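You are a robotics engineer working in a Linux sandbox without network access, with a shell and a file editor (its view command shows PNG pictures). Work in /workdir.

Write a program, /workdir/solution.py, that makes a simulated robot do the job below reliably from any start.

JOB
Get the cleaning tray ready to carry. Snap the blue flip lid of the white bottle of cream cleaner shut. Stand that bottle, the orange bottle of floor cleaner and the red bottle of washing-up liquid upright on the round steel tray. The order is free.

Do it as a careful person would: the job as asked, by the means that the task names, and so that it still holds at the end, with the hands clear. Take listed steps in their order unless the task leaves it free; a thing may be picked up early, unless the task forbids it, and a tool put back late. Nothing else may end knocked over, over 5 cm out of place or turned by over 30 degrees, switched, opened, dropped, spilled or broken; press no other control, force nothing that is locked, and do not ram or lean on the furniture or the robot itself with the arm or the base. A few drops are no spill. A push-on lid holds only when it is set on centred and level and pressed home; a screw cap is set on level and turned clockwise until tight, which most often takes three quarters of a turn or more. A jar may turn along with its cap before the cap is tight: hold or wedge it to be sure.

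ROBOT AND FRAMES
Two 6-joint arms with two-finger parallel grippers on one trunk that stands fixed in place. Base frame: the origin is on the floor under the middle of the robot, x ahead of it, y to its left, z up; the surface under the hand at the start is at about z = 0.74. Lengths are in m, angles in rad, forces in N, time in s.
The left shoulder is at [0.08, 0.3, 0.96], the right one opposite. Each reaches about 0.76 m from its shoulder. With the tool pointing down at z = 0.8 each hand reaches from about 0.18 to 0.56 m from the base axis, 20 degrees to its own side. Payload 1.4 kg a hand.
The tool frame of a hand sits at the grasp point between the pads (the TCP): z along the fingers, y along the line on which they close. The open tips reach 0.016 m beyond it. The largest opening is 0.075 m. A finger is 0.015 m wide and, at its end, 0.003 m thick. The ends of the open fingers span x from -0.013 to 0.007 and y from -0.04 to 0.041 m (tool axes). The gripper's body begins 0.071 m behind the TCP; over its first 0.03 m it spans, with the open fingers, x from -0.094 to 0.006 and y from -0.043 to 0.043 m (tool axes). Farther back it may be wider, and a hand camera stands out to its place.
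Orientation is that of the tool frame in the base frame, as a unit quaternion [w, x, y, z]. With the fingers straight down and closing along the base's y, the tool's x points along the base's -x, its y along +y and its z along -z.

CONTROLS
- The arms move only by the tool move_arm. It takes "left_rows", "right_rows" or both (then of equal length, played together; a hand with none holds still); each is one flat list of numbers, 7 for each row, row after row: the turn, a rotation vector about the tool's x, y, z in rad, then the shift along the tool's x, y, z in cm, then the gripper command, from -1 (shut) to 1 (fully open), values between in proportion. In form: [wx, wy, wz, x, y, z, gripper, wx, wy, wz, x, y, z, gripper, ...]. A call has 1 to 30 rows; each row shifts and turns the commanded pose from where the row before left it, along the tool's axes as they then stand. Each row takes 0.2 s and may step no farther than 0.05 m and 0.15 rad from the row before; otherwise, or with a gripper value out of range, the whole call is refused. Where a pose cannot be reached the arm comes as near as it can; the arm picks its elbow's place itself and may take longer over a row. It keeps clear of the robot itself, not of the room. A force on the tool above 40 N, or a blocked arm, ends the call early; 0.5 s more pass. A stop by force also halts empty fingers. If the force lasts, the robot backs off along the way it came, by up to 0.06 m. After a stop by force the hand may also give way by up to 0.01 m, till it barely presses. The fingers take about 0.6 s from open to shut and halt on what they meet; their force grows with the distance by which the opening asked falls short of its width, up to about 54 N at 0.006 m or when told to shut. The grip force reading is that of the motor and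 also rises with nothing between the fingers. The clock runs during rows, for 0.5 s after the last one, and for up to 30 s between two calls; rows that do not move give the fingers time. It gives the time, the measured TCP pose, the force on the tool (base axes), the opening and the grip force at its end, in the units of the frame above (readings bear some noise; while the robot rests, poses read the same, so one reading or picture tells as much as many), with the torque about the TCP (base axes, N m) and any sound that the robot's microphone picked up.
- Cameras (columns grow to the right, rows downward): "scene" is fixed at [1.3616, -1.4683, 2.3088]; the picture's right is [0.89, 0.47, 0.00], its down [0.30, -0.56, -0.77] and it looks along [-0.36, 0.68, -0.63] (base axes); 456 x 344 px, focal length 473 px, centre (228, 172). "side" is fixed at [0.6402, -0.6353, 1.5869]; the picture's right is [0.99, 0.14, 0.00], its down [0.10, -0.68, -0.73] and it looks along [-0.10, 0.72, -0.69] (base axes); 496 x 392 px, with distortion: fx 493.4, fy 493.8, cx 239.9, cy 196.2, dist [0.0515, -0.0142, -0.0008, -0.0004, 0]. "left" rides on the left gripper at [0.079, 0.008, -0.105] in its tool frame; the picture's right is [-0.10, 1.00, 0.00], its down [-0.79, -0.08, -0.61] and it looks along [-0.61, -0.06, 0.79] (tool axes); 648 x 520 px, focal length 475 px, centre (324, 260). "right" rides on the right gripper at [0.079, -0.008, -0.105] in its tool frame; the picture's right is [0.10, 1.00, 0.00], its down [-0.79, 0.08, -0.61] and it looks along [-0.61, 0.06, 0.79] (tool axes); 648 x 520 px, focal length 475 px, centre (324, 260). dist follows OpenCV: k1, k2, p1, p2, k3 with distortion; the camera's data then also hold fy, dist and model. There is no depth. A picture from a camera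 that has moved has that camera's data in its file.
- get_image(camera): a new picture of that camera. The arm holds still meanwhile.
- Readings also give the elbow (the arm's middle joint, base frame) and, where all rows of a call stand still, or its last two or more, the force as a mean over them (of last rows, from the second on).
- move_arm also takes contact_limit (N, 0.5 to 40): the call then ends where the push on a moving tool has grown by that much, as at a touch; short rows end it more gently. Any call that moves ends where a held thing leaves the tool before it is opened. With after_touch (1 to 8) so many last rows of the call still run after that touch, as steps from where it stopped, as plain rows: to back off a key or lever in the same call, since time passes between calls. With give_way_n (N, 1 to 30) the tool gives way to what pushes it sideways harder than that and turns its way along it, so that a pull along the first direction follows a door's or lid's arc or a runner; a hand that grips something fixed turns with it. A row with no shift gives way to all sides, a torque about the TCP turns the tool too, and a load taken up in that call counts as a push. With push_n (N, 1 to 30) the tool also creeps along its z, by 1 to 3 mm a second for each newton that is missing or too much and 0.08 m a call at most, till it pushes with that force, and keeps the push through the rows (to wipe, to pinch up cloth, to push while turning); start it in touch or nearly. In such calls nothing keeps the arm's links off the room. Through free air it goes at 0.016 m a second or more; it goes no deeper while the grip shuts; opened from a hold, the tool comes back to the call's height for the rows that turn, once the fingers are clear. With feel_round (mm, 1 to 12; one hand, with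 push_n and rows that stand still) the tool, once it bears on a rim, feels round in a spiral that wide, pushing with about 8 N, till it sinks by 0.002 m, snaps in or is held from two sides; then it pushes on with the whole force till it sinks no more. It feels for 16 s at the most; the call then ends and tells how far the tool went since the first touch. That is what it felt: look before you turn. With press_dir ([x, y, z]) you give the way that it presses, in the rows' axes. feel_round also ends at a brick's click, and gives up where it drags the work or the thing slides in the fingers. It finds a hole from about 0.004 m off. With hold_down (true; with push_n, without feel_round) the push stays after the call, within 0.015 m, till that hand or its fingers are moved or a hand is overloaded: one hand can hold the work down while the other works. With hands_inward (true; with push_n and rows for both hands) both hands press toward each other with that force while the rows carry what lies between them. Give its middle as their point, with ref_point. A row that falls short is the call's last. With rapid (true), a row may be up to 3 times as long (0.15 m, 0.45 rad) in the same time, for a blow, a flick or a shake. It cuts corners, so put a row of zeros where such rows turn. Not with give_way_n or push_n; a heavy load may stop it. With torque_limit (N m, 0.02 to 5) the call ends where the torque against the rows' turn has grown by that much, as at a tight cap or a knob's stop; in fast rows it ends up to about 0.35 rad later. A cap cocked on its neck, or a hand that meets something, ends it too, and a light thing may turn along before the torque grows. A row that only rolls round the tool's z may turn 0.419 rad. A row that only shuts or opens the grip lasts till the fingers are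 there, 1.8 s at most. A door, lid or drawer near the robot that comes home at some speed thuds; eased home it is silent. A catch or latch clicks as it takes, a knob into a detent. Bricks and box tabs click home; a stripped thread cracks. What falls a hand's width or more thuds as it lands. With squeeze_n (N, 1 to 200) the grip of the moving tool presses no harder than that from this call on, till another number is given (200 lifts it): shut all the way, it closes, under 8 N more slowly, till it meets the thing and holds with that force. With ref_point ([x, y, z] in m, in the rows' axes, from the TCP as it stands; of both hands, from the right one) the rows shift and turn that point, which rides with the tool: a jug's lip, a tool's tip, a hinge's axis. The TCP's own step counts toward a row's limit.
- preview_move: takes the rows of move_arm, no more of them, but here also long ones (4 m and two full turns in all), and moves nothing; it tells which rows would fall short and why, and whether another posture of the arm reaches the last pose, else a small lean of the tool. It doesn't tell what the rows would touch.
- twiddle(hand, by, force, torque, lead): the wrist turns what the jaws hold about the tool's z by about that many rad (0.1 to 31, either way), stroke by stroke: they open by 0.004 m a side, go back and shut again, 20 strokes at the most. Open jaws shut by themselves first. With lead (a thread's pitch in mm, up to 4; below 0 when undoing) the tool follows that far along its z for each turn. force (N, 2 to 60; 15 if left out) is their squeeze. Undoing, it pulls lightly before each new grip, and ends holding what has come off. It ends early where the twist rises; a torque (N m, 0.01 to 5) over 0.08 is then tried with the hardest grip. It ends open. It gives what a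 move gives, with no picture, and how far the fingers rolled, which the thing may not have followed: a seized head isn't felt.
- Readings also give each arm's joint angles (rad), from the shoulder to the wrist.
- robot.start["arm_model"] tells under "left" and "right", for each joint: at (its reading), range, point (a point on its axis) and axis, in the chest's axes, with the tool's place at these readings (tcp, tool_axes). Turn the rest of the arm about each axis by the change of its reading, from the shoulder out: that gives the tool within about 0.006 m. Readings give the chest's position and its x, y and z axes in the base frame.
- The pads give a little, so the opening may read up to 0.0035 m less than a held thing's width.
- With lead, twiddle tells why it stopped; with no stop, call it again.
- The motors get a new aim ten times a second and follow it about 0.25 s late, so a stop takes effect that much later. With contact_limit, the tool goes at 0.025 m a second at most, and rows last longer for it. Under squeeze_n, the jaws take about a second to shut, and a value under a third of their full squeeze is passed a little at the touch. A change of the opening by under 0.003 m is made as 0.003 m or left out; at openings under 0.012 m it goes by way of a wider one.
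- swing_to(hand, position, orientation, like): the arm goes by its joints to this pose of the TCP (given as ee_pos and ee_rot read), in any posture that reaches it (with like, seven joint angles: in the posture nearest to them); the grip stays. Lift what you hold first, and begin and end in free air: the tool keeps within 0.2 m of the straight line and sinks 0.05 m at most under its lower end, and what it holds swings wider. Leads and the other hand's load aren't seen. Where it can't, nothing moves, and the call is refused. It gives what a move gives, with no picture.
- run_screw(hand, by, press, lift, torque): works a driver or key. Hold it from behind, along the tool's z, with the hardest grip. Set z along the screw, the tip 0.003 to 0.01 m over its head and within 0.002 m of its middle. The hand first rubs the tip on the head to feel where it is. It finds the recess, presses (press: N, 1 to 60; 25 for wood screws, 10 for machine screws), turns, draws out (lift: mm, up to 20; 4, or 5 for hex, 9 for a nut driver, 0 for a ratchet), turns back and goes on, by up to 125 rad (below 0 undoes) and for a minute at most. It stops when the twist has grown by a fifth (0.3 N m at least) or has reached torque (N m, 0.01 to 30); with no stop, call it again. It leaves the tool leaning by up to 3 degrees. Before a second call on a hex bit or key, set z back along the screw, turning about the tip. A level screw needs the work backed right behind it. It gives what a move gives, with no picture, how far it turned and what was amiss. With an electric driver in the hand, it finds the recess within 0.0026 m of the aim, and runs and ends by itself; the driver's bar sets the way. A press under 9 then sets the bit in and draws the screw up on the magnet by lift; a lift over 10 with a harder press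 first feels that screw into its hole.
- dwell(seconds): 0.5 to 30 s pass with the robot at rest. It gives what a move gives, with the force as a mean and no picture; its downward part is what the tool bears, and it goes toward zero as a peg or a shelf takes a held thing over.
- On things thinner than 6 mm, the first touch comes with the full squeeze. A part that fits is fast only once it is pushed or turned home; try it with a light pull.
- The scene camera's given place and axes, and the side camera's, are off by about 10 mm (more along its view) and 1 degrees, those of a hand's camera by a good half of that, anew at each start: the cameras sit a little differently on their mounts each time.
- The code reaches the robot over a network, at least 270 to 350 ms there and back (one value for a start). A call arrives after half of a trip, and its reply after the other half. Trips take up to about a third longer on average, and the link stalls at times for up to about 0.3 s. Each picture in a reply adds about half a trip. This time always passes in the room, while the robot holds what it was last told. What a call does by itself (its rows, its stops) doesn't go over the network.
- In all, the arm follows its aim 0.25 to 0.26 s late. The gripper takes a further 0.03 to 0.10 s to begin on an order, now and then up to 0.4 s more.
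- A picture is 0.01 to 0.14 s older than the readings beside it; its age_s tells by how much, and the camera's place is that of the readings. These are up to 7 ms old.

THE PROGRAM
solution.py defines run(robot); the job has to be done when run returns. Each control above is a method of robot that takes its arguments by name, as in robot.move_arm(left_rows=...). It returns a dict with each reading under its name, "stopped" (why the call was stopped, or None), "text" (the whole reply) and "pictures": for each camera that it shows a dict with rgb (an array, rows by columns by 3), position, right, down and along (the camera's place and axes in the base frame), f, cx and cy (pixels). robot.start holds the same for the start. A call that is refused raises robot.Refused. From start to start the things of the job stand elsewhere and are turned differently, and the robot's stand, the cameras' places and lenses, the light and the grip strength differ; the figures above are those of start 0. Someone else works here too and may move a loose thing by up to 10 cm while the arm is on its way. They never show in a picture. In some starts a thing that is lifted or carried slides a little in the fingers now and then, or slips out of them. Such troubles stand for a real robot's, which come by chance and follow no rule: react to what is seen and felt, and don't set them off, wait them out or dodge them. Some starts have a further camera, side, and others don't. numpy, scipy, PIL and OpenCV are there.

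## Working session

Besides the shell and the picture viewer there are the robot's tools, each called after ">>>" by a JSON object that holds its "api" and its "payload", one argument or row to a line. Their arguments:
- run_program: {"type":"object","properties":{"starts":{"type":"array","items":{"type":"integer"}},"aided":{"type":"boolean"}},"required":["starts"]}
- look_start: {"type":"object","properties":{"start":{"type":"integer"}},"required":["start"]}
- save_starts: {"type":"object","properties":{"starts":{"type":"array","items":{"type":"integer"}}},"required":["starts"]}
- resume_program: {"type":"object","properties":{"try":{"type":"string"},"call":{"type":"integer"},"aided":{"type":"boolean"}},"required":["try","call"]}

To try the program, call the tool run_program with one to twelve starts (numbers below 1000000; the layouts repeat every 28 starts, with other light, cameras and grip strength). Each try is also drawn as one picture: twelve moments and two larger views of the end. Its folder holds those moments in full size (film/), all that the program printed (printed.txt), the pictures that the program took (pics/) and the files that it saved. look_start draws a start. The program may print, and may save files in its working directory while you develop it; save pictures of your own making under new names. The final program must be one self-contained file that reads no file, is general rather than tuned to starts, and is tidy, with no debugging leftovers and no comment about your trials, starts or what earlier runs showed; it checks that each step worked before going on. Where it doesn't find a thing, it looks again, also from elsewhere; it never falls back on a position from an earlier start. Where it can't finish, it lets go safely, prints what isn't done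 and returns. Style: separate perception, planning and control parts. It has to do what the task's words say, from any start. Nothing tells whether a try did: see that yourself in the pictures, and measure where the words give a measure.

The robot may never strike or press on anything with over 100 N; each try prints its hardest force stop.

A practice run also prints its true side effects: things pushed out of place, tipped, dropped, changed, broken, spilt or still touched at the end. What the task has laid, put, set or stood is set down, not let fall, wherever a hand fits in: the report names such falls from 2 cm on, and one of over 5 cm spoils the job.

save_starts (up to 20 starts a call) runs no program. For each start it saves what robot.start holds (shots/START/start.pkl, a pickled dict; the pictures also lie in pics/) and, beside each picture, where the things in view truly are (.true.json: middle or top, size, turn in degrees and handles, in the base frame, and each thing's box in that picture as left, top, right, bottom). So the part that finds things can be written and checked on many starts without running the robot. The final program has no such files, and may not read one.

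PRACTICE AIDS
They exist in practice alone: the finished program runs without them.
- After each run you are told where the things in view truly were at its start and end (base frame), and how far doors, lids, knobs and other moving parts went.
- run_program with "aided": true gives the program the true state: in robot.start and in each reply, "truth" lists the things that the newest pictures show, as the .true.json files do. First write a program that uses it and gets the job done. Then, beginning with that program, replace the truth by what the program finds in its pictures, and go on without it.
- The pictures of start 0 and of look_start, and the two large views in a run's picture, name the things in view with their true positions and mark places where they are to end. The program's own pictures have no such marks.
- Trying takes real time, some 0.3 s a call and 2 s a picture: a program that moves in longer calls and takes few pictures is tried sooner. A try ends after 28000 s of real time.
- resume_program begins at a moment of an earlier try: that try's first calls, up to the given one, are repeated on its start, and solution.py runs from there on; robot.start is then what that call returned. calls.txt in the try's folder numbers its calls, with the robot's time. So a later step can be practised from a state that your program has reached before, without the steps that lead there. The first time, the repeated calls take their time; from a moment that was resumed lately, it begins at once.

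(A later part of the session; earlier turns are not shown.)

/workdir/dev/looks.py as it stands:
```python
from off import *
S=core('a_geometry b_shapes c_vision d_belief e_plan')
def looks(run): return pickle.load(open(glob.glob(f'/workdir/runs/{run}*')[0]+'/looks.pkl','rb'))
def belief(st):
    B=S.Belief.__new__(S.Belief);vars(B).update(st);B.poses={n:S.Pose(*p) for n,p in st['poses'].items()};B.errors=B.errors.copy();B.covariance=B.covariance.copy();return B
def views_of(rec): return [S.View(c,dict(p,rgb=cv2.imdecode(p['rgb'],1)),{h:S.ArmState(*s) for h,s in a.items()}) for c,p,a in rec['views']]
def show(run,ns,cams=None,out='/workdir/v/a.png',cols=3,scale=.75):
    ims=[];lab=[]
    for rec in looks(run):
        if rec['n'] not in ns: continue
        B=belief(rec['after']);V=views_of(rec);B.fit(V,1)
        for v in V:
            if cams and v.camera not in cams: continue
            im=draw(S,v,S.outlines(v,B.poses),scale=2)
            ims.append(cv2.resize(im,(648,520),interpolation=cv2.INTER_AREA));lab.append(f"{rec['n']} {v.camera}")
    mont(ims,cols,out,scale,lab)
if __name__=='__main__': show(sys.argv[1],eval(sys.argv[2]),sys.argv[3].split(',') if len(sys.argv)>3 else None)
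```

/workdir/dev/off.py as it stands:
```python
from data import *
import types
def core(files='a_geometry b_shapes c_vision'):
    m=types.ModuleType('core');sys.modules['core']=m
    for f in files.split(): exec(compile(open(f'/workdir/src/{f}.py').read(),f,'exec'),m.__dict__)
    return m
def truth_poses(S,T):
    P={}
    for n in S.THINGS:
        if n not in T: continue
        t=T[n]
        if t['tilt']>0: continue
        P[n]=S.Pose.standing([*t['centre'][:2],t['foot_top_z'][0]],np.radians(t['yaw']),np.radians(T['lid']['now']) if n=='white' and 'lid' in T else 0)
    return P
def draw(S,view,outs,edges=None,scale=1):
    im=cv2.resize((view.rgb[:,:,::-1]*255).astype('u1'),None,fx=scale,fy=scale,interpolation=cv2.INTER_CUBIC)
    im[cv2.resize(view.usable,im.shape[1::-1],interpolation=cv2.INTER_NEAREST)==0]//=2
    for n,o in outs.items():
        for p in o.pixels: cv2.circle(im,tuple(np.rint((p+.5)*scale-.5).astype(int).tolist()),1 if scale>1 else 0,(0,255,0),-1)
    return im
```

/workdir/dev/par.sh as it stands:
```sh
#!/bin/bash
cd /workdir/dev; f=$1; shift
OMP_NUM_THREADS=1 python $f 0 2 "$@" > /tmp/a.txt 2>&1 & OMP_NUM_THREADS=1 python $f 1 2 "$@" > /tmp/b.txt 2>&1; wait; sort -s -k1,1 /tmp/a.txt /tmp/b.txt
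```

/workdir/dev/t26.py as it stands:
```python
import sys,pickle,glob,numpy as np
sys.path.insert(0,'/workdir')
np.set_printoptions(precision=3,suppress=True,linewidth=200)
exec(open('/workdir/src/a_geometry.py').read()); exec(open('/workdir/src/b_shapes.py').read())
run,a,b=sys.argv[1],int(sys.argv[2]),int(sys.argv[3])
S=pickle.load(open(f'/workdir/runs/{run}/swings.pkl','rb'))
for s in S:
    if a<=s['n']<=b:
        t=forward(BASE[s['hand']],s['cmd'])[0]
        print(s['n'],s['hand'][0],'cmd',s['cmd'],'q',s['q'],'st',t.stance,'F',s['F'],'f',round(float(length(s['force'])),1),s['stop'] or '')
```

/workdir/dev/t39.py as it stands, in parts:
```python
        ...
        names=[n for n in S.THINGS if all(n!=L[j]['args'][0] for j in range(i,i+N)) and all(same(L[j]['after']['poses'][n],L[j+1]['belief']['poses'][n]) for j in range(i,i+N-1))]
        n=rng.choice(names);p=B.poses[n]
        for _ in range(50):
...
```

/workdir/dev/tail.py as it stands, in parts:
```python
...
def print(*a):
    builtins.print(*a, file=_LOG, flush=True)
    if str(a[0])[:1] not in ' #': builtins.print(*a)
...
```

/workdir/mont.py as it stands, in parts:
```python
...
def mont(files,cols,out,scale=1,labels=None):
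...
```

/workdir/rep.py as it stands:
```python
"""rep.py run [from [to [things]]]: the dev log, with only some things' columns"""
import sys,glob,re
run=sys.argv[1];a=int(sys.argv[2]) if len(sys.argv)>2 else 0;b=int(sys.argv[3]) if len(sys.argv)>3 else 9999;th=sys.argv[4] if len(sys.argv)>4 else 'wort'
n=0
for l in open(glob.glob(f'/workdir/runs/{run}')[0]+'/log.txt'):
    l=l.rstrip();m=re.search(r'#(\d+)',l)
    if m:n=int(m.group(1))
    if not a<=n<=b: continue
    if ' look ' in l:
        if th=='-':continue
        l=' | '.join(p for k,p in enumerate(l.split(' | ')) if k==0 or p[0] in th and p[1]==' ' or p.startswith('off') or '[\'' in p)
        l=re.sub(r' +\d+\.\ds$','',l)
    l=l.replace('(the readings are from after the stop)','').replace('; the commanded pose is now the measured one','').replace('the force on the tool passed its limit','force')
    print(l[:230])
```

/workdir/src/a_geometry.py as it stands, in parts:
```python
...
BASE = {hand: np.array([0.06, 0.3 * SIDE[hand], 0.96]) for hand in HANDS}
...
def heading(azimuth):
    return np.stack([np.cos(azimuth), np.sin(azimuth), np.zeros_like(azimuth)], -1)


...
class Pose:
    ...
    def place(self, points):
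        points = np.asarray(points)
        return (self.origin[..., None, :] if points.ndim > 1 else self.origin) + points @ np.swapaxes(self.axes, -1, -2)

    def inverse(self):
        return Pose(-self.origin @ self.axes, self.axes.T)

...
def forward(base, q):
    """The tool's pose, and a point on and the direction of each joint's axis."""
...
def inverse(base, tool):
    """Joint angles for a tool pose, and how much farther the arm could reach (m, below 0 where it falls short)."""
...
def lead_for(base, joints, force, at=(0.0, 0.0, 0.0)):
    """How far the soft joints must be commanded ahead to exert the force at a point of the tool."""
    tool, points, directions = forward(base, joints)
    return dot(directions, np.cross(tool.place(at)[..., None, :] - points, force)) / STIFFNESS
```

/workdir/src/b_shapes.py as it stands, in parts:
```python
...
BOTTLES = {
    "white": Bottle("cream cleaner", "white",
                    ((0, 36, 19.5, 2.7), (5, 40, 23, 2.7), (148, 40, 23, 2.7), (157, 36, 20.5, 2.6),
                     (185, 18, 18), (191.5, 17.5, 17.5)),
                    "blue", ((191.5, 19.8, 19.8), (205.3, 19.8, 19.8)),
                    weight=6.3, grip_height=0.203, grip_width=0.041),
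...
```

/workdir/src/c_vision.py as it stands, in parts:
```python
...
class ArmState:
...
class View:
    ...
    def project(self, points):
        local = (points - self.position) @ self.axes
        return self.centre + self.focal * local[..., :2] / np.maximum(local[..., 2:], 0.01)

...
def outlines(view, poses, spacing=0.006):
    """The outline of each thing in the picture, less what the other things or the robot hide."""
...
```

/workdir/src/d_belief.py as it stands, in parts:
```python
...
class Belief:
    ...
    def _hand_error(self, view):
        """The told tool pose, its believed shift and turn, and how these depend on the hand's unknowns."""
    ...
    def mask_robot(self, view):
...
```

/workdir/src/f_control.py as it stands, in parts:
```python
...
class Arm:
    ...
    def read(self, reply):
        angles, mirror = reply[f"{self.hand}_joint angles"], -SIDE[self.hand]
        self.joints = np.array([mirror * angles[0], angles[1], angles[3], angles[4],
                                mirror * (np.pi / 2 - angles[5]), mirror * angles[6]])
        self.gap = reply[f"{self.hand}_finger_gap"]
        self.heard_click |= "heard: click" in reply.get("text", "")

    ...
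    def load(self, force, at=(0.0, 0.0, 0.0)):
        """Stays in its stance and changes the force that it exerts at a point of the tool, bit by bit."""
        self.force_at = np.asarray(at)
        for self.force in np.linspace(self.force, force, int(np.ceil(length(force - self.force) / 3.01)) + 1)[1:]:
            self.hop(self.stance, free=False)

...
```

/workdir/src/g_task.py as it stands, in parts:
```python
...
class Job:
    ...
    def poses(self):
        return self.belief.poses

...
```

```bash
cd /workdir && python rep.py 042_start301 545 625 r | cut -c1-150; cd dev; sed -i 's/^        n=rng.choice(names);p=B.poses\[n\]/        if not names:continue\n        n=rng.choice(names);p=B.poses[n]/' t39.py; timeout 560 ./par.sh t39.py 1 25
```

```text
  #547 look sdl | r s0.61/230 0.794,0.133,0.740 y134 t0 | off [-8  1 15] h0.65
  #554 look sdl | r s0.53/257 0.794,0.133,0.740 y135 t0 | off [-15   4 -43] h0.57
  #559 look sdl | r s0.62/225 0.794,0.132,0.740 y135 t0 | off [-11   3   6] h0.67
#560 t=566 load 0->5 gap 0.0294 off [-10.603   2.626   6.174] F [5.4, -0.1, 0.1]
  #569 look sdlr | r s0.60/282 0.789,0.133,0.741 y135 t1 | off [ -4  -1 -22] h0.60
#569 t=571 put
  #576 look sdlr | r s0.40/386 0.727,0.093,0.758 y125 t4 | off [-14 -12  -5] h0.19
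  #584 look sdlr | r s0.00/0 0.610,0.050,0.746 y122 t3 | off [ -6  -1 -16] h0.61
  #591 look sdlr | r s0.00/0 0.535,0.008,0.757 y121 t1 | off [-2  0 -5] h0.69
  #598 look sdlr | r s0.00/0 0.540,0.008,0.752 y121 t0 | off [0 1 0] h0.77
#601 t=605 load 5->0 gap 0.0294 off [-1.256  0.274 -1.487] F [2.5, -1.1, -2.2]
#606 t=610 withdraw
  #621 look sdlr | r s0.63/516 0.558,0.022,0.740 y119 t1 | t s0.75/307 0.749,-0.240,0.739 y1 t0 ['red']
   plan_deliveries ['red', np.False_] 0s
#621 t=623 transfer red right pick [0.561 0.022 0.946 0.509 0.364] place [ 0.689 -0.248  0.949  0.126  0.364] worry 0.01 0.00
300 198 orange 0.069 noside 2:lost 0.000 y0.27 0.00/0  []
300 218 red 0.032 noside 2:rough 0.001 y0.37 0.70/117 | 2:rough 0.001 y0.29 0.70/118 | 2:rough 0.000 y0.24 0.72/118  []
301 569 white 0.024  4:found 0.000 y0.00 0.65/367 | 4:found 0.001 y0.01 0.66/369 | 4:found 0.001 y0.01 0.67/387  ['red']
301 591 tray 0.065 noside 3:lost 0.000 y0.00 0.00/0  ['red']
301 576 tray 0.063 noside 3:found 0.003 y0.00 0.73/183 | 3:found 0.002 y0.00 0.71/183 | 3:found 0.002 y0.00 0.71/183  ['red']
303 360 tray 0.021 noside 3:lost 0.000 y0.00 0.00/0  []
304 404 orange 0.038 noside 2:rough 0.005 y0.50 0.48/82 | 3:rough 0.004 y0.48 0.50/162 | 3:rough 0.003 y0.46 0.46/162  []
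304 266 white 0.039 noside 3:rough 0.016 y0.41 0.51/159 | 3:rough 0.014 y0.39 0.46/102 | 2:rough 0.013 y0.38 0.51/85  []
304 431 orange 0.074 noside 3:rough 0.002 y0.38 0.54/190 | 3:rough 0.002 y0.36 0.53/153 | 3:rough 0.002 y0.33 0.54/152  []
304 480 orange 0.096 noside 3:rough 0.002 y0.88 0.53/138 | 2:rough 0.002 y0.88 0.49/77 | 2:rough 0.002 y0.88 0.52/77  []
304 166 white 0.033 noside 3:rough 0.010 y0.06 0.63/133 | 3:rough 0.010 y0.08 0.66/109 | 2:rough 0.010 y0.08 0.66/82  []
306 110 white 0.028 noside 2:rough 0.001 y0.44 0.73/195 | 2:rough 0.000 y0.35 0.72/193 | 2:rough 0.000 y0.32 0.74/192  []
307 150 white 0.039  4:rough 0.001 y0.37 0.70/254 | 4:rough 0.001 y0.37 0.73/310 | 3:rough 0.001 y0.36 0.68/329  []
307 417 white 0.071 noside 3:rough 0.007 y0.69 0.80/63 | 3:rough 0.002 y0.52 0.73/157 | 3:rough 0.002 y0.50 0.71/160  []
309 510 orange 0.079 noside 3:rough 0.004 y0.29 0.61/215 | 3:rough 0.003 y0.29 0.57/232 | 3:rough 0.003 y0.31 0.58/234  []
309 407 orange 0.079 noside 2:rough 0.006 y1.25 0.43/105 | 2:rough 0.006 y1.23 0.43/105 | 3:rough 0.008 y0.34 0.53/171  []
309 422 white 0.025  4:rough 0.003 y0.59 0.70/147 | 4:rough 0.002 y0.54 0.71/147 | 4:rough 0.002 y0.51 0.72/149  []
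309 412 white 0.099  3:rough 0.006 y0.51 0.77/132 | 4:rough 0.003 y0.53 0.71/149 | 4:rough 0.002 y0.49 0.71/146  []
zz {'found': 134, 'lost': 1, 'rough': 7} 348
zz {'found': 134, 'lost': 2, 'rough': 6} 347
```

```bash
cd /workdir/dev && cat > t37.py <<'EOF'
from looks import *
run,ns,name=sys.argv[1],eval(sys.argv[2]),sys.argv[3];cams=sys.argv[4].split(',')
ims=[];lab=[]
for rec in looks(run):
    if rec['n'] not in ns: continue
    B=belief(rec['after']);V=views_of(rec)
    for v in V:
        if v.camera not in cams:continue
        B.mask_robot(v);O=S.outlines(v,B.poses);k=3 if v.camera not in S.HANDS else 1
        im=draw(S,v,O,scale=k)
        if k>1:
            c=(v.project(B.poses[name].place([0,0,.12]))*k).astype(int);im=np.pad(im,((400,400),(400,400),(0,0)))[c[1]+400-220:c[1]+400+220,c[0]+400-220:c[0]+400+220]
        ims.append(cv2.resize(im,(400,400),interpolation=cv2.INTER_AREA));lab.append(f"{rec['n']} {v.camera}")
n=len(ns);ims=[ims[c+len(cams)*k] for c in range(len(cams)) for k in range(n)];lab=[lab[c+len(cams)*k] for c in range(len(cams)) for k in range(n)]
mont(ims,n,'/workdir/v/a.png',1,lab)
EOF
python t37.py 042_start301 '[554,569,576,591]' red side,left; cd ..; python rep.py 042_start301 513 580 wort | cut -c1-250; python dev/t26.py 042_start301 541 573 | cut -c1-170
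```

```text
  #513 look sdlr | w s0.67/498 0.753,-0.181,0.744 y-178 t0 L0 | o s0.62/370 0.778,-0.278,0.744 y75 t0 | r s0.52/336 0.792,0.134,0.741 y134 t0 | t s0.82/395 0.750,-0.240,0.739 y2 t0
   plan_deliveries ['red', np.True_] 0s
#513 t=519 relay
#513 t=519 transfer red left pick [ 0.793  0.133  0.947 -0.253  0.044] place [ 0.539  0.007  0.946 -0.482  0.044] worry 0.00 0.01
  #523 look sdlr | w s0.66/493 0.753,-0.181,0.743 y-178 t0 L0 | o s0.62/334 0.778,-0.279,0.744 y75 t0 | r s0.61/413 0.792,0.133,0.741 y134 t0 | t s0.78/373 0.750,-0.240,0.739 y1 t0
  #532 look sdlr | w s0.69/432 0.754,-0.181,0.743 y-178 t0 L0 | o s0.68/261 0.778,-0.279,0.744 y75 t0 | r s0.63/410 0.793,0.133,0.740 y134 t0 | t s0.77/292 0.750,-0.240,0.738 y1 t0 | off [ 4 -3 11] h0.82
  #538 look sdl | w s0.67/250 0.754,-0.182,0.743 y-178 t0 L0 | o s0.64/220 0.778,-0.279,0.744 y74 t0 | r s0.60/250 0.793,0.133,0.740 y134 t0 | t s0.81/225 0.750,-0.240,0.738 y1 t0 | off [-4  0 11] h0.71
  #547 look sdl | w s0.68/253 0.754,-0.182,0.743 y-179 t0 L0 | o s0.67/220 0.779,-0.279,0.744 y74 t0 | r s0.61/230 0.794,0.133,0.740 y134 t0 | t s0.82/225 0.751,-0.241,0.738 y1 t0 | off [-8  1 15] h0.65
  #554 look sdl | w s0.67/253 0.754,-0.182,0.743 y-179 t0 L0 | o s0.68/220 0.779,-0.279,0.744 y74 t0 | r s0.53/257 0.794,0.133,0.740 y135 t0 | t s0.81/225 0.751,-0.241,0.738 y1 t0 | off [-15   4 -43] h0.57
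  #559 look sdl | w s0.68/253 0.754,-0.182,0.743 y-179 t0 L0 | o s0.68/219 0.779,-0.279,0.743 y74 t0 | r s0.62/225 0.794,0.132,0.740 y135 t0 | t s0.82/225 0.751,-0.241,0.738 y1 t0 | off [-11   3   6] h0.67
#560 t=566 load 0->5 gap 0.0294 off [-10.603   2.626   6.174] F [5.4, -0.1, 0.1]
  #569 look sdlr | w s0.67/375 0.754,-0.182,0.744 y-179 t0 L0 | o s0.69/245 0.779,-0.279,0.743 y74 t0 | r s0.60/282 0.789,0.133,0.741 y135 t1 | t s0.78/297 0.751,-0.241,0.739 y1 t0 | off [ -4  -1 -22] h0.60
#569 t=571 put
  #576 look sdlr | w s0.67/370 0.754,-0.181,0.744 y-180 t0 L1 | o s0.67/245 0.779,-0.279,0.744 y75 t0 | r s0.40/386 0.727,0.093,0.758 y125 t4 | t s0.78/297 0.751,-0.240,0.739 y1 t0 | off [-14 -12  -5] h0.19
541 l cmd [-0.196  1.428  0.412 -0.151 -0.091 -0.019] q [-0.192  1.428  0.426 -0.147 -0.096 -0.021] st [ 0.808  0.135  0.919 -0.284  0.117] F [1.3, 0.4, -0.8] f 0.0 
542 l cmd [-0.192  1.405  0.408 -0.17  -0.091 -0.023] q [-0.19   1.422  0.4   -0.157 -0.096 -0.023] st [ 0.811  0.138  0.942 -0.281  0.071] F [2.0, 0.2, -0.1] f 0.0 
543 l cmd [-0.195  1.401  0.431 -0.154 -0.09  -0.019] q [-0.192  1.396  0.414 -0.166 -0.094 -0.021] st [ 0.808  0.136  0.93  -0.282  0.107] F [6.3, -0.2, -1.0] f 0.0 
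548 l cmd [-0.19   1.489  0.301 -0.09  -0.106 -0.013] q [-0.19   1.492  0.307 -0.072 -0.101 -0.021] st [ 0.81   0.137  0.913 -0.293  0.128] F [-1.1, 0.4, 0.3] f 0.0 
549 l cmd [-0.193  1.464  0.3   -0.118 -0.103 -0.011] q [-0.192  1.457  0.291 -0.117 -0.103 -0.014] st [ 0.812  0.135  0.938 -0.295  0.076] F [-0.5, 0.6, 0.3] f 0.0 
550 l cmd [-0.19   1.491  0.319 -0.092 -0.1   -0.02 ] q [-0.188  1.508  0.323 -0.08  -0.101 -0.017] st [ 0.809  0.139  0.903 -0.285  0.146] F [5.8, -1.5, -4.1] f 0.0 
555 l cmd [-0.2    1.45   0.3   -0.088 -0.069 -0.033] q [-0.194  1.452  0.33  -0.101 -0.079 -0.026] st [ 0.811  0.135  0.942 -0.265  0.091] F [-5.5, 1.3, 1.2] f 0.0 
561 l cmd [-0.199  1.441  0.3   -0.147 -0.068 -0.024] q [-0.197  1.449  0.295 -0.098 -0.07  -0.024] st [ 0.814  0.135  0.962 -0.267  0.023] F [-5.9, 1.5, 1.4] f 2.7 
562 l cmd [-0.199  1.416  0.3   -0.21  -0.069 -0.025] q [-0.197  1.438  0.328 -0.147 -0.067 -0.026] st [ 0.816  0.135  0.996 -0.269 -0.065] F [-6.6, 2.3, 0.5] f 5.4 
563 l cmd [-0.199  1.406  0.3   -0.175 -0.073 -0.021] q [-0.195  1.433  0.346 -0.12  -0.07  -0.024] st [ 0.815  0.134  0.995 -0.273 -0.04 ] F [0.8, -0.6, -3.6] f 5.4 
564 l cmd [-0.203  1.371  0.3   -0.125 -0.07  -0.023] q [-0.197  1.422  0.337 -0.059 -0.072 -0.026] st [ 0.811  0.133  1.01  -0.274 -0.024] F [1.4, -0.4, -5.1] f 5.4 
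570 l cmd [-0.198  1.149  0.725 -0.316 -0.262 -0.005] q [-0.197  1.173  0.754 -0.265 -0.253 -0.005] st [ 0.785  0.11   1.011 -0.46  -0.012] F [0.9, 0.2, -2.0] f 5.4 
571 l cmd [-0.24   0.978  1.068 -0.471 -0.223 -0.02 ] q [-0.227  0.965  1.065 -0.517 -0.204  0.005] st [ 0.751  0.092  1.004 -0.463  0.003] F [1.2, 2.3, 0.6] f 5.4 
```

View /workdir/v/a.png

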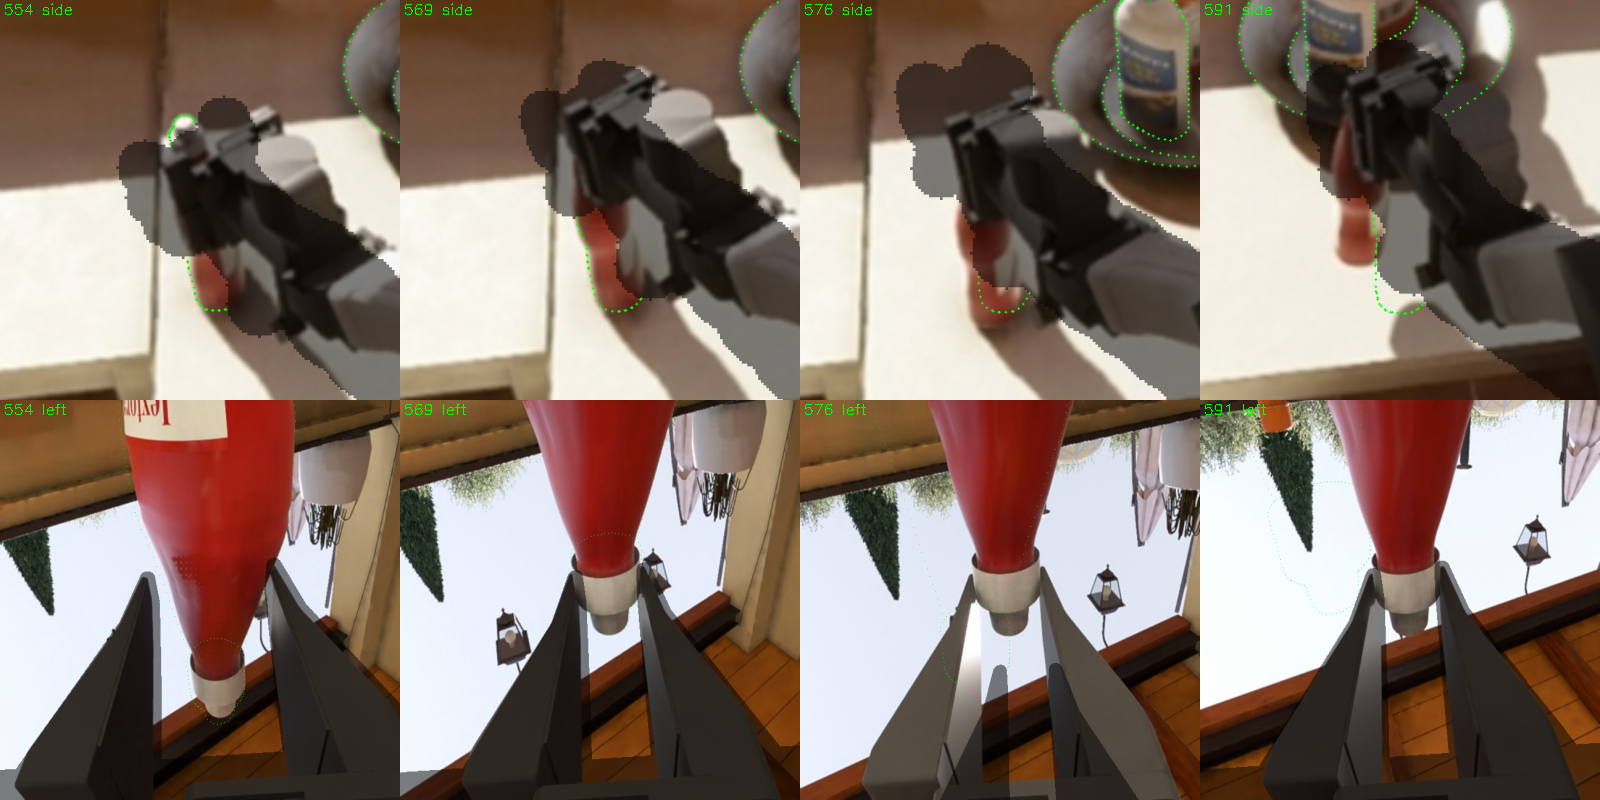

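```bash
cd /workdir/dev && cat > t40.py <<'EOF'
from looks import *
np.set_printoptions(precision=3,suppress=True,linewidth=200)
class V: pass
for d in sorted(glob.glob('/workdir/runs/042_*')+glob.glob('/workdir/runs/031_*')):
    L=pickle.load(open(d+'/looks.pkl','rb'));worst={};lost=[]
    for rec in L:
        B=belief(rec['after'])
        if B.lost:lost.append(rec['n'])
        for c,p,a in rec['views']:
            if c in S.HANDS and rec['kind']=='follow':
                v=V();v.camera=c;v.arms={h:S.ArmState(*s) for h,s in a.items()};v.slack=np.zeros(7)
                t,e,_=B._hand_error(v);q=a[c][0];loc=np.array([e[:3]@S.heading(q[0]),e[:3]@S.heading(q[0]+np.pi/2),e[2]])
                if t.origin[2]<1.06 and np.linalg.norm(loc)>np.linalg.norm(worst.get(c,(np.zeros(3),))[0]):worst[c]=(loc,rec['n'],q[2],np.degrees(e[3:]@S.heading(q[0]+np.pi/2)))
                if d.endswith('301') and 513<rec['n']<600 and c=='left':print('   ',rec['n'],(loc*1000).round(),np.degrees(e[3:]@S.heading(q[0]+np.pi/2)).round(1),t.stance,q[2].round(2),B.mounts[c])
    print(d[-3:],*(f"{h[0]} {(w[0]*1000).round()} #{w[1]} elbow {w[2]:.2f} pitch {w[3]:.1f} |" for h,w in sorted(worst.items())),'lost',lost)
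EOF
python t40.py; grep -h -o "off \[[-0-9 ]*\]" ../runs/042_*/log.txt ../runs/031_*/log.txt | python -c "
import sys,re,numpy as np
A=np.array([[int(x) for x in re.findall(r'-?\d+',l)] for l in sys.stdin]);n=np.linalg.norm(A,axis=1);print(len(A),np.percentile(n,[50,90,99,99.9]),A[np.argsort(-n)[:12]].tolist())"
```

```text
199 l [-2. -6. 11.] #373 elbow 0.79 pitch -1.2 | r [ 4. -1.  6.] #124 elbow 0.84 pitch -1.3 | lost []
203 l [  1.  -0. -11.] #330 elbow 1.73 pitch 2.2 | r [ -4.  -1. -17.] #537 elbow 0.92 pitch 3.8 | lost []
204 l [ -1.  12. -24.] #329 elbow 0.86 pitch 5.5 | lost []
210 l [-2.  4. -4.] #462 elbow 2.56 pitch 3.3 | lost []
211 l [ -0.  -8. -12.] #228 elbow 0.91 pitch 3.8 | r [ 0. -6. -3.] #94 elbow 1.35 pitch 1.4 | lost []
215 l [-6. -3. 15.] #391 elbow 1.79 pitch -3.5 | r [  3.  -6. -10.] #238 elbow 0.77 pitch 1.5 | lost []
216 l [ 6. -5. -8.] #474 elbow 1.75 pitch 0.9 | r [ 2. -5. -9.] #121 elbow 0.87 pitch -1.4 | lost []
217 l [-18. -13.  20.] #515 elbow 0.34 pitch -4.6 | r [ 13.  -9. -31.] #415 elbow 1.16 pitch 6.0 | lost [531]
220 l [-11.   1.   7.] #749 elbow 2.59 pitch 0.6 | r [-11.  -6. -10.] #424 elbow 0.90 pitch 0.9 | lost []
221 l [-2. -1. 10.] #375 elbow 0.74 pitch -2.0 | r [ 0. -0. -5.] #304 elbow 1.35 pitch -0.2 | lost []
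222 l [-4. -3. -8.] #399 elbow 0.69 pitch 2.4 | r [ -3.  -4. -16.] #296 elbow 1.46 pitch 3.6 | lost []
223 r [-29.   1.  17.] #357 elbow 0.37 pitch -3.8 | lost [349]
300 l [-2.  5.  8.] #233 elbow 1.00 pitch 1.9 | r [ 0. -4. -8.] #120 elbow 1.05 pitch -1.2 | lost []
    523 [-5. -4. 10.] -4.7 [ 0.346  0.12   1.087 -0.69   0.832] 1.69 [ 0.002 -0.004  0.006 -0.002  0.005  0.005]
    532 [-7. -5. 15.] -4.2 [ 0.645  0.143  0.99  -0.486  0.34 ] 1.55 [ 0.002 -0.004  0.006 -0.002  0.005  0.005]
    538 [-12.  -8.  19.] -3.8 [ 0.766  0.148  0.952 -0.28   0.094] 1.08 [ 0.002 -0.004  0.006 -0.002  0.005  0.005]
    547 [-19.  -8.  20.] -3.8 [ 0.81   0.137  0.94  -0.284  0.084] 0.42 [ 0.002 -0.004  0.006 -0.002  0.005  0.005]
    554 [-23.  -8.  20.] -4.2 [ 0.807  0.14   0.883 -0.284  0.178] 0.32 [ 0.002 -0.004  0.006 -0.002  0.005  0.005]
    559 [-25.  -8.  18.] -4.2 [ 0.811  0.138  0.934 -0.27   0.101] 0.33 [ 0.002 -0.004  0.006 -0.002  0.005  0.005]
    569 [-24.  -8.  18.] -4.2 [ 0.808  0.137  0.937 -0.265  0.13 ] 0.34 [ 0.002 -0.004  0.006 -0.002  0.005  0.005]
    576 [-16.  -8.  10.] -4.3 [ 0.749  0.107  0.991 -0.431  0.046] 1.11 [ 0.002 -0.004  0.006 -0.002  0.005  0.005]
    584 [-13.  -7.  12.] -4.0 [ 0.656  0.07   0.975 -0.471  0.122] 1.62 [ 0.002 -0.004  0.006 -0.002  0.005  0.005]
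    591 [-12.  -8.  10.] -4.0 [ 0.574  0.029  0.987 -0.495  0.089] 1.95 [ 0.002 -0.004  0.006 -0.002  0.005  0.005]
    598 [-12.  -8.  10.] -4.1 [ 0.576  0.03   0.983 -0.494  0.072] 1.96 [ 0.002 -0.004  0.006 -0.002  0.005  0.005]
301 l [-25.  -8.  18.] #559 elbow 0.33 pitch -4.2 | r [ 11.   3. -34.] #491 elbow 1.04 pitch 7.2 | lost [584, 591, 598]
302 l [-5. -3. -4.] #416 elbow 2.16 pitch -0.0 | r [  2.   1. -19.] #322 elbow 0.69 pitch 3.2 | lost []
303 l [-11.   2.   9.] #352 elbow 0.61 pitch -0.5 | r [6. 4. 9.] #148 elbow 1.57 pitch -3.8 | lost []
304 l [-4. -3. 12.] #352 elbow 0.57 pitch -0.0 | r [ 2. -5. -7.] #431 elbow 1.84 pitch 1.3 | lost []
305 l [ 1. -2. 10.] #526 elbow 1.52 pitch -2.3 | r [3. 0. 3.] #179 elbow 1.78 pitch -1.5 | lost []
306 l [-3. -1. -9.] #436 elbow 0.80 pitch 2.0 | r [ -3.  -5. -16.] #228 elbow 1.17 pitch 3.6 | lost []
307 r [-17.   0.  16.] #323 elbow 0.35 pitch -3.9 | lost []
308 l [-2. -5. 13.] #406 elbow 1.17 pitch -2.7 | r [ 3. -1.  6.] #189 elbow 1.29 pitch -0.3 | lost []
309 l [-2. 11. -0.] #407 elbow 0.81 pitch -0.2 | r [ 3.  3. -3.] #348 elbow 0.70 pitch 0.7 | lost []
310 l [  5.   0. -15.] #265 elbow 0.67 pitch 3.6 | lost []
311 l [-1. -5. 11.] #371 elbow 1.17 pitch -2.4 | r [ 5. -1.  6.] #118 elbow 0.84 pitch -1.5 | lost []
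1199 [ 3.          9.01107703 18.97524382 44.62661111] [[-2, 3, 62], [-15, 4, -43], [-4, 1, -40], [11, 7, -21], [-21, 1, -10], [-4, -1, -22], [-13, -13, -11], [-5, -3, -20], [-3, -2, -19], [-14, -12, -5], [-1, -1, -19], [1, -1, 19]]
```

```bash
cd /workdir/dev && cat > t41.py <<'EOF'
from looks import *
np.set_printoptions(precision=4,suppress=True,linewidth=200)
for run,h,ns in(('042_start301','left',(523,532,538,547,554,559,569)),('042_start307','right',range(300,340))):
  for rec in looks(run):
    if rec['n'] in ns:
        for c,p,a in rec['views']:
            if c==h:
                t=S.forward(S.BASE[c],a[c][0])[0];print(rec['n'],a[c][0][2].round(2),t.inverse().place(np.array(p['position'])),t.origin,p['f'])
EOF
python t41.py; cd ..; python rep.py 042_start307 296 345 o | cut -c1-150;  python rep.py 031_start223 325 365 wor | cut -c1-250; grep -h "^#.*transfer\|^#.*put" runs/031_start223/log.txt | head
```

```text
523 1.69 [ 0.0789  0.0083 -0.1042] [0.3456 0.1204 1.0872] 474.9
532 1.55 [ 0.0795  0.0079 -0.1041] [0.6449 0.1427 0.9896] 474.9
538 1.08 [ 0.0791  0.008  -0.1039] [0.7658 0.148  0.9516] 474.9
547 0.42 [ 0.078   0.0083 -0.1041] [0.81   0.1374 0.9399] 474.9
554 0.32 [ 0.0787  0.0072 -0.104 ] [0.8067 0.1401 0.883 ] 474.9
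559 0.33 [ 0.0789  0.0076 -0.1041] [0.8109 0.138  0.9337] 474.9
569 0.34 [ 0.0794  0.0072 -0.1041] [0.8077 0.1374 0.9375] 474.9
300 0.65 [ 0.0788 -0.0075 -0.104 ] [ 0.8124 -0.2181  0.9756] 474.9
308 0.53 [ 0.0794 -0.0079 -0.1041] [ 0.8189 -0.2157  0.987 ] 474.9
316 0.35 [ 0.0723 -0.0075 -0.1016] [ 0.8235 -0.2139  0.9668] 474.9
323 0.35 [ 0.0787 -0.0083 -0.1038] [ 0.8223 -0.2122  0.9754] 474.9
  #300 look sdlr | o s0.66/323 0.796,-0.209,0.746 y-60 t3 | off [ -5  -3 -16] h0.75
  #308 look sdlr | o s0.69/322 0.803,-0.217,0.755 y-60 t1 | off [-6 -2 -1] h0.73
  #316 look sdlr | o s0.62/289 0.795,-0.215,0.740 y-60 t1 | off [ -9  -2 -15] h0.75
  #323 look sdlr | o s0.65/304 0.792,-0.218,0.744 y-59 t2 | off [-10  -1 -11] h0.73
#326 t=353 load 10->0 gap 0.0378 off [-6.813 -2.948 -3.692] F [8.2, 1.3, -5.8]
   #331 !! ['stopped in row 2 (right hand): the arm was blocked']
   #332 !! ['stopped (right hand): the held thing left the tool']
#334 t=364 withdraw
  #328 look sdlr | w s0.73/299 17,1,-0 y-0 L0/0 | o s0.75/336 17,4,-1 y-1 | r s0.60/309 14,3,-0 y0 | off [0 0 3] h0.61
  #341 look sdlr | w s0.67/230 18,2,0 y1 t3/3 L0/-0 | o s0.66/335 17,3,-0 y-0 | r s0.60/309 14,2,-0 y-0 | off [ -6   1 -16] h0.55
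  #349 look sdlr | w s0.00/0 22,3,-29 y1 t4/1 L0/-0 | o s0.69/307 17,3,-0 y-0 | r s0.60/309 14,2,-0 y-0 | off [ -4   1 -40] h0.46
  #357 look sdlr | w s0.64/214 19,2,1 y1 L0/0 | o s0.67/347 18,3,-0 y-0 | r s0.60/309 15,2,-0 y-0 | off [-21   1 -10] h0.58
  #364 look sdlr | w s0.64/215 18,2,1 y2 t2/2 L0/-0 | o s0.64/347 17,3,-0 y-0 | r s0.60/310 15,2,-0 y-0 | off [-14   1  -9] h0.60
#165 t=174 transfer orange right pick [ 0.433 -0.154  0.981  0.911  0.   ] place [ 0.805 -0.219  0.984  0.116  0.   ] worry 0.01 0.05
#204 t=218 put 
#278 t=287 transfer white right pick [ 0.46  -0.321  0.943  0.755  0.01 ] place [ 0.819 -0.321  0.946 -0.012  0.01 ] worry 0.02 0.06
#321 t=329 put 
#386 t=392 transfer red right pick [ 0.599  0.029  0.945 -0.292  0.342] place [ 0.743 -0.27   0.949  0.552  0.342] worry 0.04 0.01
#433 t=435 put 
```

```bash
cd /workdir/dev && cat > t41.py <<'EOF'
from looks import *
np.set_printoptions(precision=3,suppress=True,linewidth=200)
for run,h,name,ns in(('031_start223','right','white',range(300,375)),('031_start223','right','orange',range(190,262)),('031_start217','left','red',range(495,560))):
  for rec in looks(run):
    if rec['n'] in ns and name in rec['truth']:
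        a=rec['views'][0][2];t=S.forward(S.BASE[h],a[h][0])[0];T=rec['truth'][name];B=belief(rec['after'])
        c=np.array(T['centre'])+S.UP*(S.BOTTLES[name].grip_height-{'white':.1027,'orange':.124,'red':.1125}[name])
        cam=[p for c_,p,_ in rec['views'] if c_==h]
        print(rec['n'],'held' if rec['args'][0] else '    ',a[h][0].round(2),'told',t.stance,'truecap-told',((c-t.origin)*1000).round(),'tilt',T['tilt'],'belief-true',((B.poses[name].place(S.UP*S.BOTTLES[name].grip_height)-c)*1000).round())
  print()
EOF
python t41.py; sed -n '316,334p' ../runs/042_start307/calls.txt | cut -c1-260
```

```text
305      [-0.43  0.35  2.51 -1.2   1.15  0.02] told [ 0.462 -0.315  0.931  0.725  0.039] truecap-told [-19.  -6.  12.] tilt 0 belief-true [17.  1. -0.]
310      [-0.43  0.36  2.5  -1.17  1.17 -0.01] told [ 0.462 -0.317  0.928  0.733  0.046] truecap-told [-19.  -4.  15.] tilt 0 belief-true [17.  1. -0.]
321 held [-0.43  0.27  2.48 -1.05  1.17 -0.01] told [ 0.462 -0.317  0.951  0.738  0.049] truecap-told [-20.  -3.  14.] tilt 0 belief-true [16.  1. -0.]
328 held [-0.34  0.47  2.18 -1.    0.94  0.04] told [ 0.553 -0.331  0.953  0.593  0.043] truecap-told [-20.  -2.  16.] tilt 1 belief-true [16. -0. -0.]
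341 held [-0.03  1.36  0.55 -0.26 -0.01  0.1 ] told [ 0.826 -0.322  0.932 -0.052  0.071] truecap-told [-31.   5.  17.] tilt 3 belief-true [18. -3.  0.]
349 held [-0.02  1.48  0.35 -0.12 -0.04  0.05] told [ 0.826 -0.323  0.901 -0.071  0.143] truecap-told [-40.  -0.  47.] tilt 1 belief-true [ 29.   3. -29.]
357 held [-0.03  1.44  0.37 -0.18 -0.04  0.05] told [ 0.831 -0.324  0.933 -0.064  0.067] truecap-told [-51.   2.  15.] tilt 1 belief-true [19.  2.  1.]
364 held [-0.02  1.44  0.35 -0.12 -0.04  0.04] told [ 0.828 -0.323  0.932 -0.067  0.101] truecap-told [-43.   1.  17.] tilt 2 belief-true [22.  1.  1.]

192      [ 0.08  0.11  2.62 -1.08  0.8   0.04] told [ 0.437 -0.151  0.964  0.869  0.053] truecap-told [-16.  -2.  17.] tilt 0 belief-true [13.  1. -1.]
204 held [ 0.08  0.02  2.58 -0.95  0.79  0.02] told [ 0.437 -0.149  0.986  0.872  0.057] truecap-told [-19.  -5.  13.] tilt 1 belief-true [15.  2. -1.]
213 held [ 0.3   0.08  2.53 -1.   -0.09  0.07] told [ 0.499 -0.177  0.991  0.208  0.033] truecap-told [-16.   4.  15.] tilt 3 belief-true [10. -3.  0.]
221 held [ 0.18  0.34  1.96 -0.66  0.01  0.04] told [ 0.619 -0.198  1.031  0.184  0.066] truecap-told [-20.   1.  14.] tilt 0 belief-true [14.  1. -1.]
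231 held [ 0.12  1.25  0.59 -0.17 -0.05  0.03] told [ 0.813 -0.219  0.97   0.067  0.096] truecap-told [-28.  -4.  15.] tilt 1 belief-true [18.  1. -0.]
239 held [ 0.11  1.29  0.48 -0.13 -0.02  0.01] told [ 0.818 -0.216  0.985  0.096  0.063] truecap-told [-40.  -6.   6.] tilt 1 belief-true [19.  2.  0.]
247 held [ 0.11  1.38  0.33 -0.07 -0.    0.01] told [ 0.822 -0.214  0.977  0.108  0.068] truecap-told [-38.  -6.   9.] tilt 1 belief-true [18.  3. -1.]
255 held [ 0.11  1.33  0.38 -0.04 -0.    0.02] told [ 0.818 -0.217  0.98   0.106  0.098] truecap-told [-38.  -3.   6.] tilt 4 belief-true [23.  3.  0.]

501      [-0.19  1.4   0.48 -0.23 -0.11 -0.03] told [ 0.81   0.138  0.929 -0.299  0.072] truecap-told [-13.  -3.  16.] tilt 0 belief-true [ 0. -7.  1.]
508      [-0.19  1.46  0.31 -0.17 -0.11 -0.03] told [ 0.815  0.136  0.947 -0.299  0.031] truecap-told [-18.  -1.  -2.] tilt 0 belief-true [ 0. -7.  1.]
515      [-0.18  1.47  0.34 -0.17 -0.13 -0.02] told [ 0.813  0.138  0.926 -0.307  0.072] truecap-told [-16.  -3.  20.] tilt 0 belief-true [ 1. -7.  1.]
525 held [-0.18  1.45  0.34 -0.12 -0.13 -0.03] told [ 0.811  0.14   0.93  -0.308  0.098] truecap-told [-18.  -5.  17.] tilt 2 belief-true [ -1. -10.   2.]
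531 held [-0.2   1.16  0.75 -0.42 -0.07 -0.04] told [ 0.799  0.141  1.014 -0.266 -0.079] truecap-told [-20.  -2. -60.] tilt 5 belief-true [ -1. -14.  76.]
539 held [-0.3   0.87  1.47 -0.63  0.12 -0.07] told [ 0.706  0.119  0.928 -0.175  0.138] truecap-told [-6. -5. 19.] tilt 2 belief-true [ 3. -4.  1.]
546 held [-0.4   0.64  1.86 -0.8   0.28 -0.07] told [ 0.63   0.109  0.94  -0.107  0.117] truecap-told [-4. -3. 21.] tilt 1 belief-true [ 2. -3. -1.]
553 held [-0.39  0.66  1.86 -0.85  0.24 -0.04] told [ 0.632  0.104  0.937 -0.149  0.095] truecap-told [-3. -4. 21.] tilt 0 belief-true [-1. -4. -1.]

316 343.3 s get_image
317 345.0 s swing_to
318 346.1 s swing_to
319 347.4 s dwell
320 347.8 s get_image
321 348.3 s get_image
322 348.9 s get_image
323 349.3 s get_image
324 351.1 s swing_to
325 352.2 s swing_to
326 353.2 s swing_to
327 354.3 s swing_to
328 355.4 s swing_to
329 356.4 s swing_to
330 357.5 s swing_to
331 360.1 s move_arm
332 361.4 s swing_to
333 362.6 s swing_to
334 363.7 s swing_to
```

```bash
cd /workdir/dev && cat > t42.py <<'EOF'
import sys,pickle,glob,numpy as np
np.set_printoptions(precision=1,suppress=True,linewidth=200)
exec(open('/workdir/src/a_geometry.py').read())
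R=[]
for f in sorted(glob.glob('/workdir/runs/0[34][0-3]_*/swings.pkl')+glob.glob('/workdir/runs/028_*/swings.pkl')):
    S=pickle.load(open(f,'rb'));last={}
    for s in S:
        p=last.get(s['hand']);last[s['hand']]=s
        if p is None or s['stop'] or s['force'][2]<0 or abs(s['force'][2]-p['force'][2])>.01:continue
        b=BASE[s['hand']];aim=s['cmd']-lead_for(b,s['q'],s['force'])
        z=lambda q:forward(b,q)[0].origin[2]
        R.append((s['q'][2],(z(aim)-z(s['q0']))*1e3,(z(s['q'])-z(aim))*1e3,s['force'][2]))
R=np.array(R);print(len(R))
bins=((-40,-20),(-20,-10),(-10,-4),(4,10),(10,20),(20,40))
print('z(actual)-z(command), median/spread/n, by asked step',bins)
for load in(0,1):
  for lo,hi in((0,.45),(.45,.6),(.6,.8),(.8,1.1),(1.1,1.5),(1.5,2),(2,3.1)):
    k=(R[:,0]>=lo)&(R[:,0]<hi)&((R[:,3]>1)==load);row=''
    for a,b in bins:
        e=R[k&(R[:,1]>=a)&(R[:,1]<b),2];row+=f" {np.median(e):6.1f}/{e.std():4.1f}/{len(e):<4d}" if len(e) else ' '*17
    print(load,f'{lo:.2f}',row)
EOF
python t42.py
```

```text
10846
z(actual)-z(command), median/spread/n, by asked step ((-40, -20), (-20, -10), (-10, -4), (4, 10), (10, 20), (20, 40))
0 0.00   -11.3/ 4.9/3      -7.1/ 8.2/6      -7.0/ 0.0/1                                        -0.9/11.1/9   
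0 0.45     6.6/ 2.2/2      -8.7/ 5.8/5       3.7/ 4.8/2       0.7/ 0.0/1     -10.1/ 0.0/1       0.5/ 7.0/5   
0 0.60     0.2/ 3.4/3       6.4/ 3.8/32      6.1/ 4.2/46    -11.4/ 5.7/3     -11.2/13.5/13    -10.9/ 5.2/57  
0 0.80     1.5/ 5.0/33      3.4/ 8.4/218     4.8/ 3.8/244    -7.1/ 2.4/135   -10.1/ 3.7/192    -9.6/ 4.9/192 
0 1.10    -0.9/ 2.0/68      0.9/ 3.6/208     2.6/ 2.6/222    -0.9/ 2.7/448    -1.0/ 4.1/340    -2.1/ 4.7/412 
0 1.50     0.9/ 2.8/238     0.3/ 2.5/418     0.1/ 2.4/396    -0.7/ 3.5/186     0.1/ 4.2/308    -0.5/ 4.7/251 
0 2.00     2.7/ 6.5/168     2.4/ 3.3/253     1.8/ 2.8/166    -4.3/ 2.4/39     -2.4/ 2.5/57     -1.5/ 3.4/25  
1 0.00    25.5/21.4/14     13.7/12.4/7      -8.1/ 8.9/3                       10.6/ 0.0/1     -19.0/10.5/3   
1 0.45    19.1/12.2/13     12.7/ 7.5/24      7.4/ 3.7/12     -7.2/ 6.2/10    -10.0/ 5.9/2     -14.1/ 9.4/4   
1 0.60    15.8/ 7.9/52     11.8/ 4.5/68      4.8/ 9.4/39     -3.0/ 7.2/13    -11.5/ 5.6/26    -19.0/ 9.8/37  
1 0.80     9.8/ 8.4/79     10.9/ 4.7/108     5.3/ 5.3/59     -9.0/ 4.1/22    -12.5/ 9.5/55    -17.2/10.0/54  
1 1.10    11.3/ 8.2/84     10.2/ 5.1/110     4.8/ 4.6/77     -8.1/ 6.8/59    -10.2/ 7.1/66    -13.1/ 7.9/56  
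1 1.50     5.3/ 7.3/36      9.1/ 5.7/113     5.2/ 4.0/68     -7.1/ 7.5/84     -9.8/ 9.7/110   -10.8/ 9.3/103 
1 2.00    12.5/ 0.0/1       8.5/ 4.4/14      4.8/ 2.9/31     -0.3/10.1/36     -6.1/ 7.5/99     -8.3/ 8.4/69  
```

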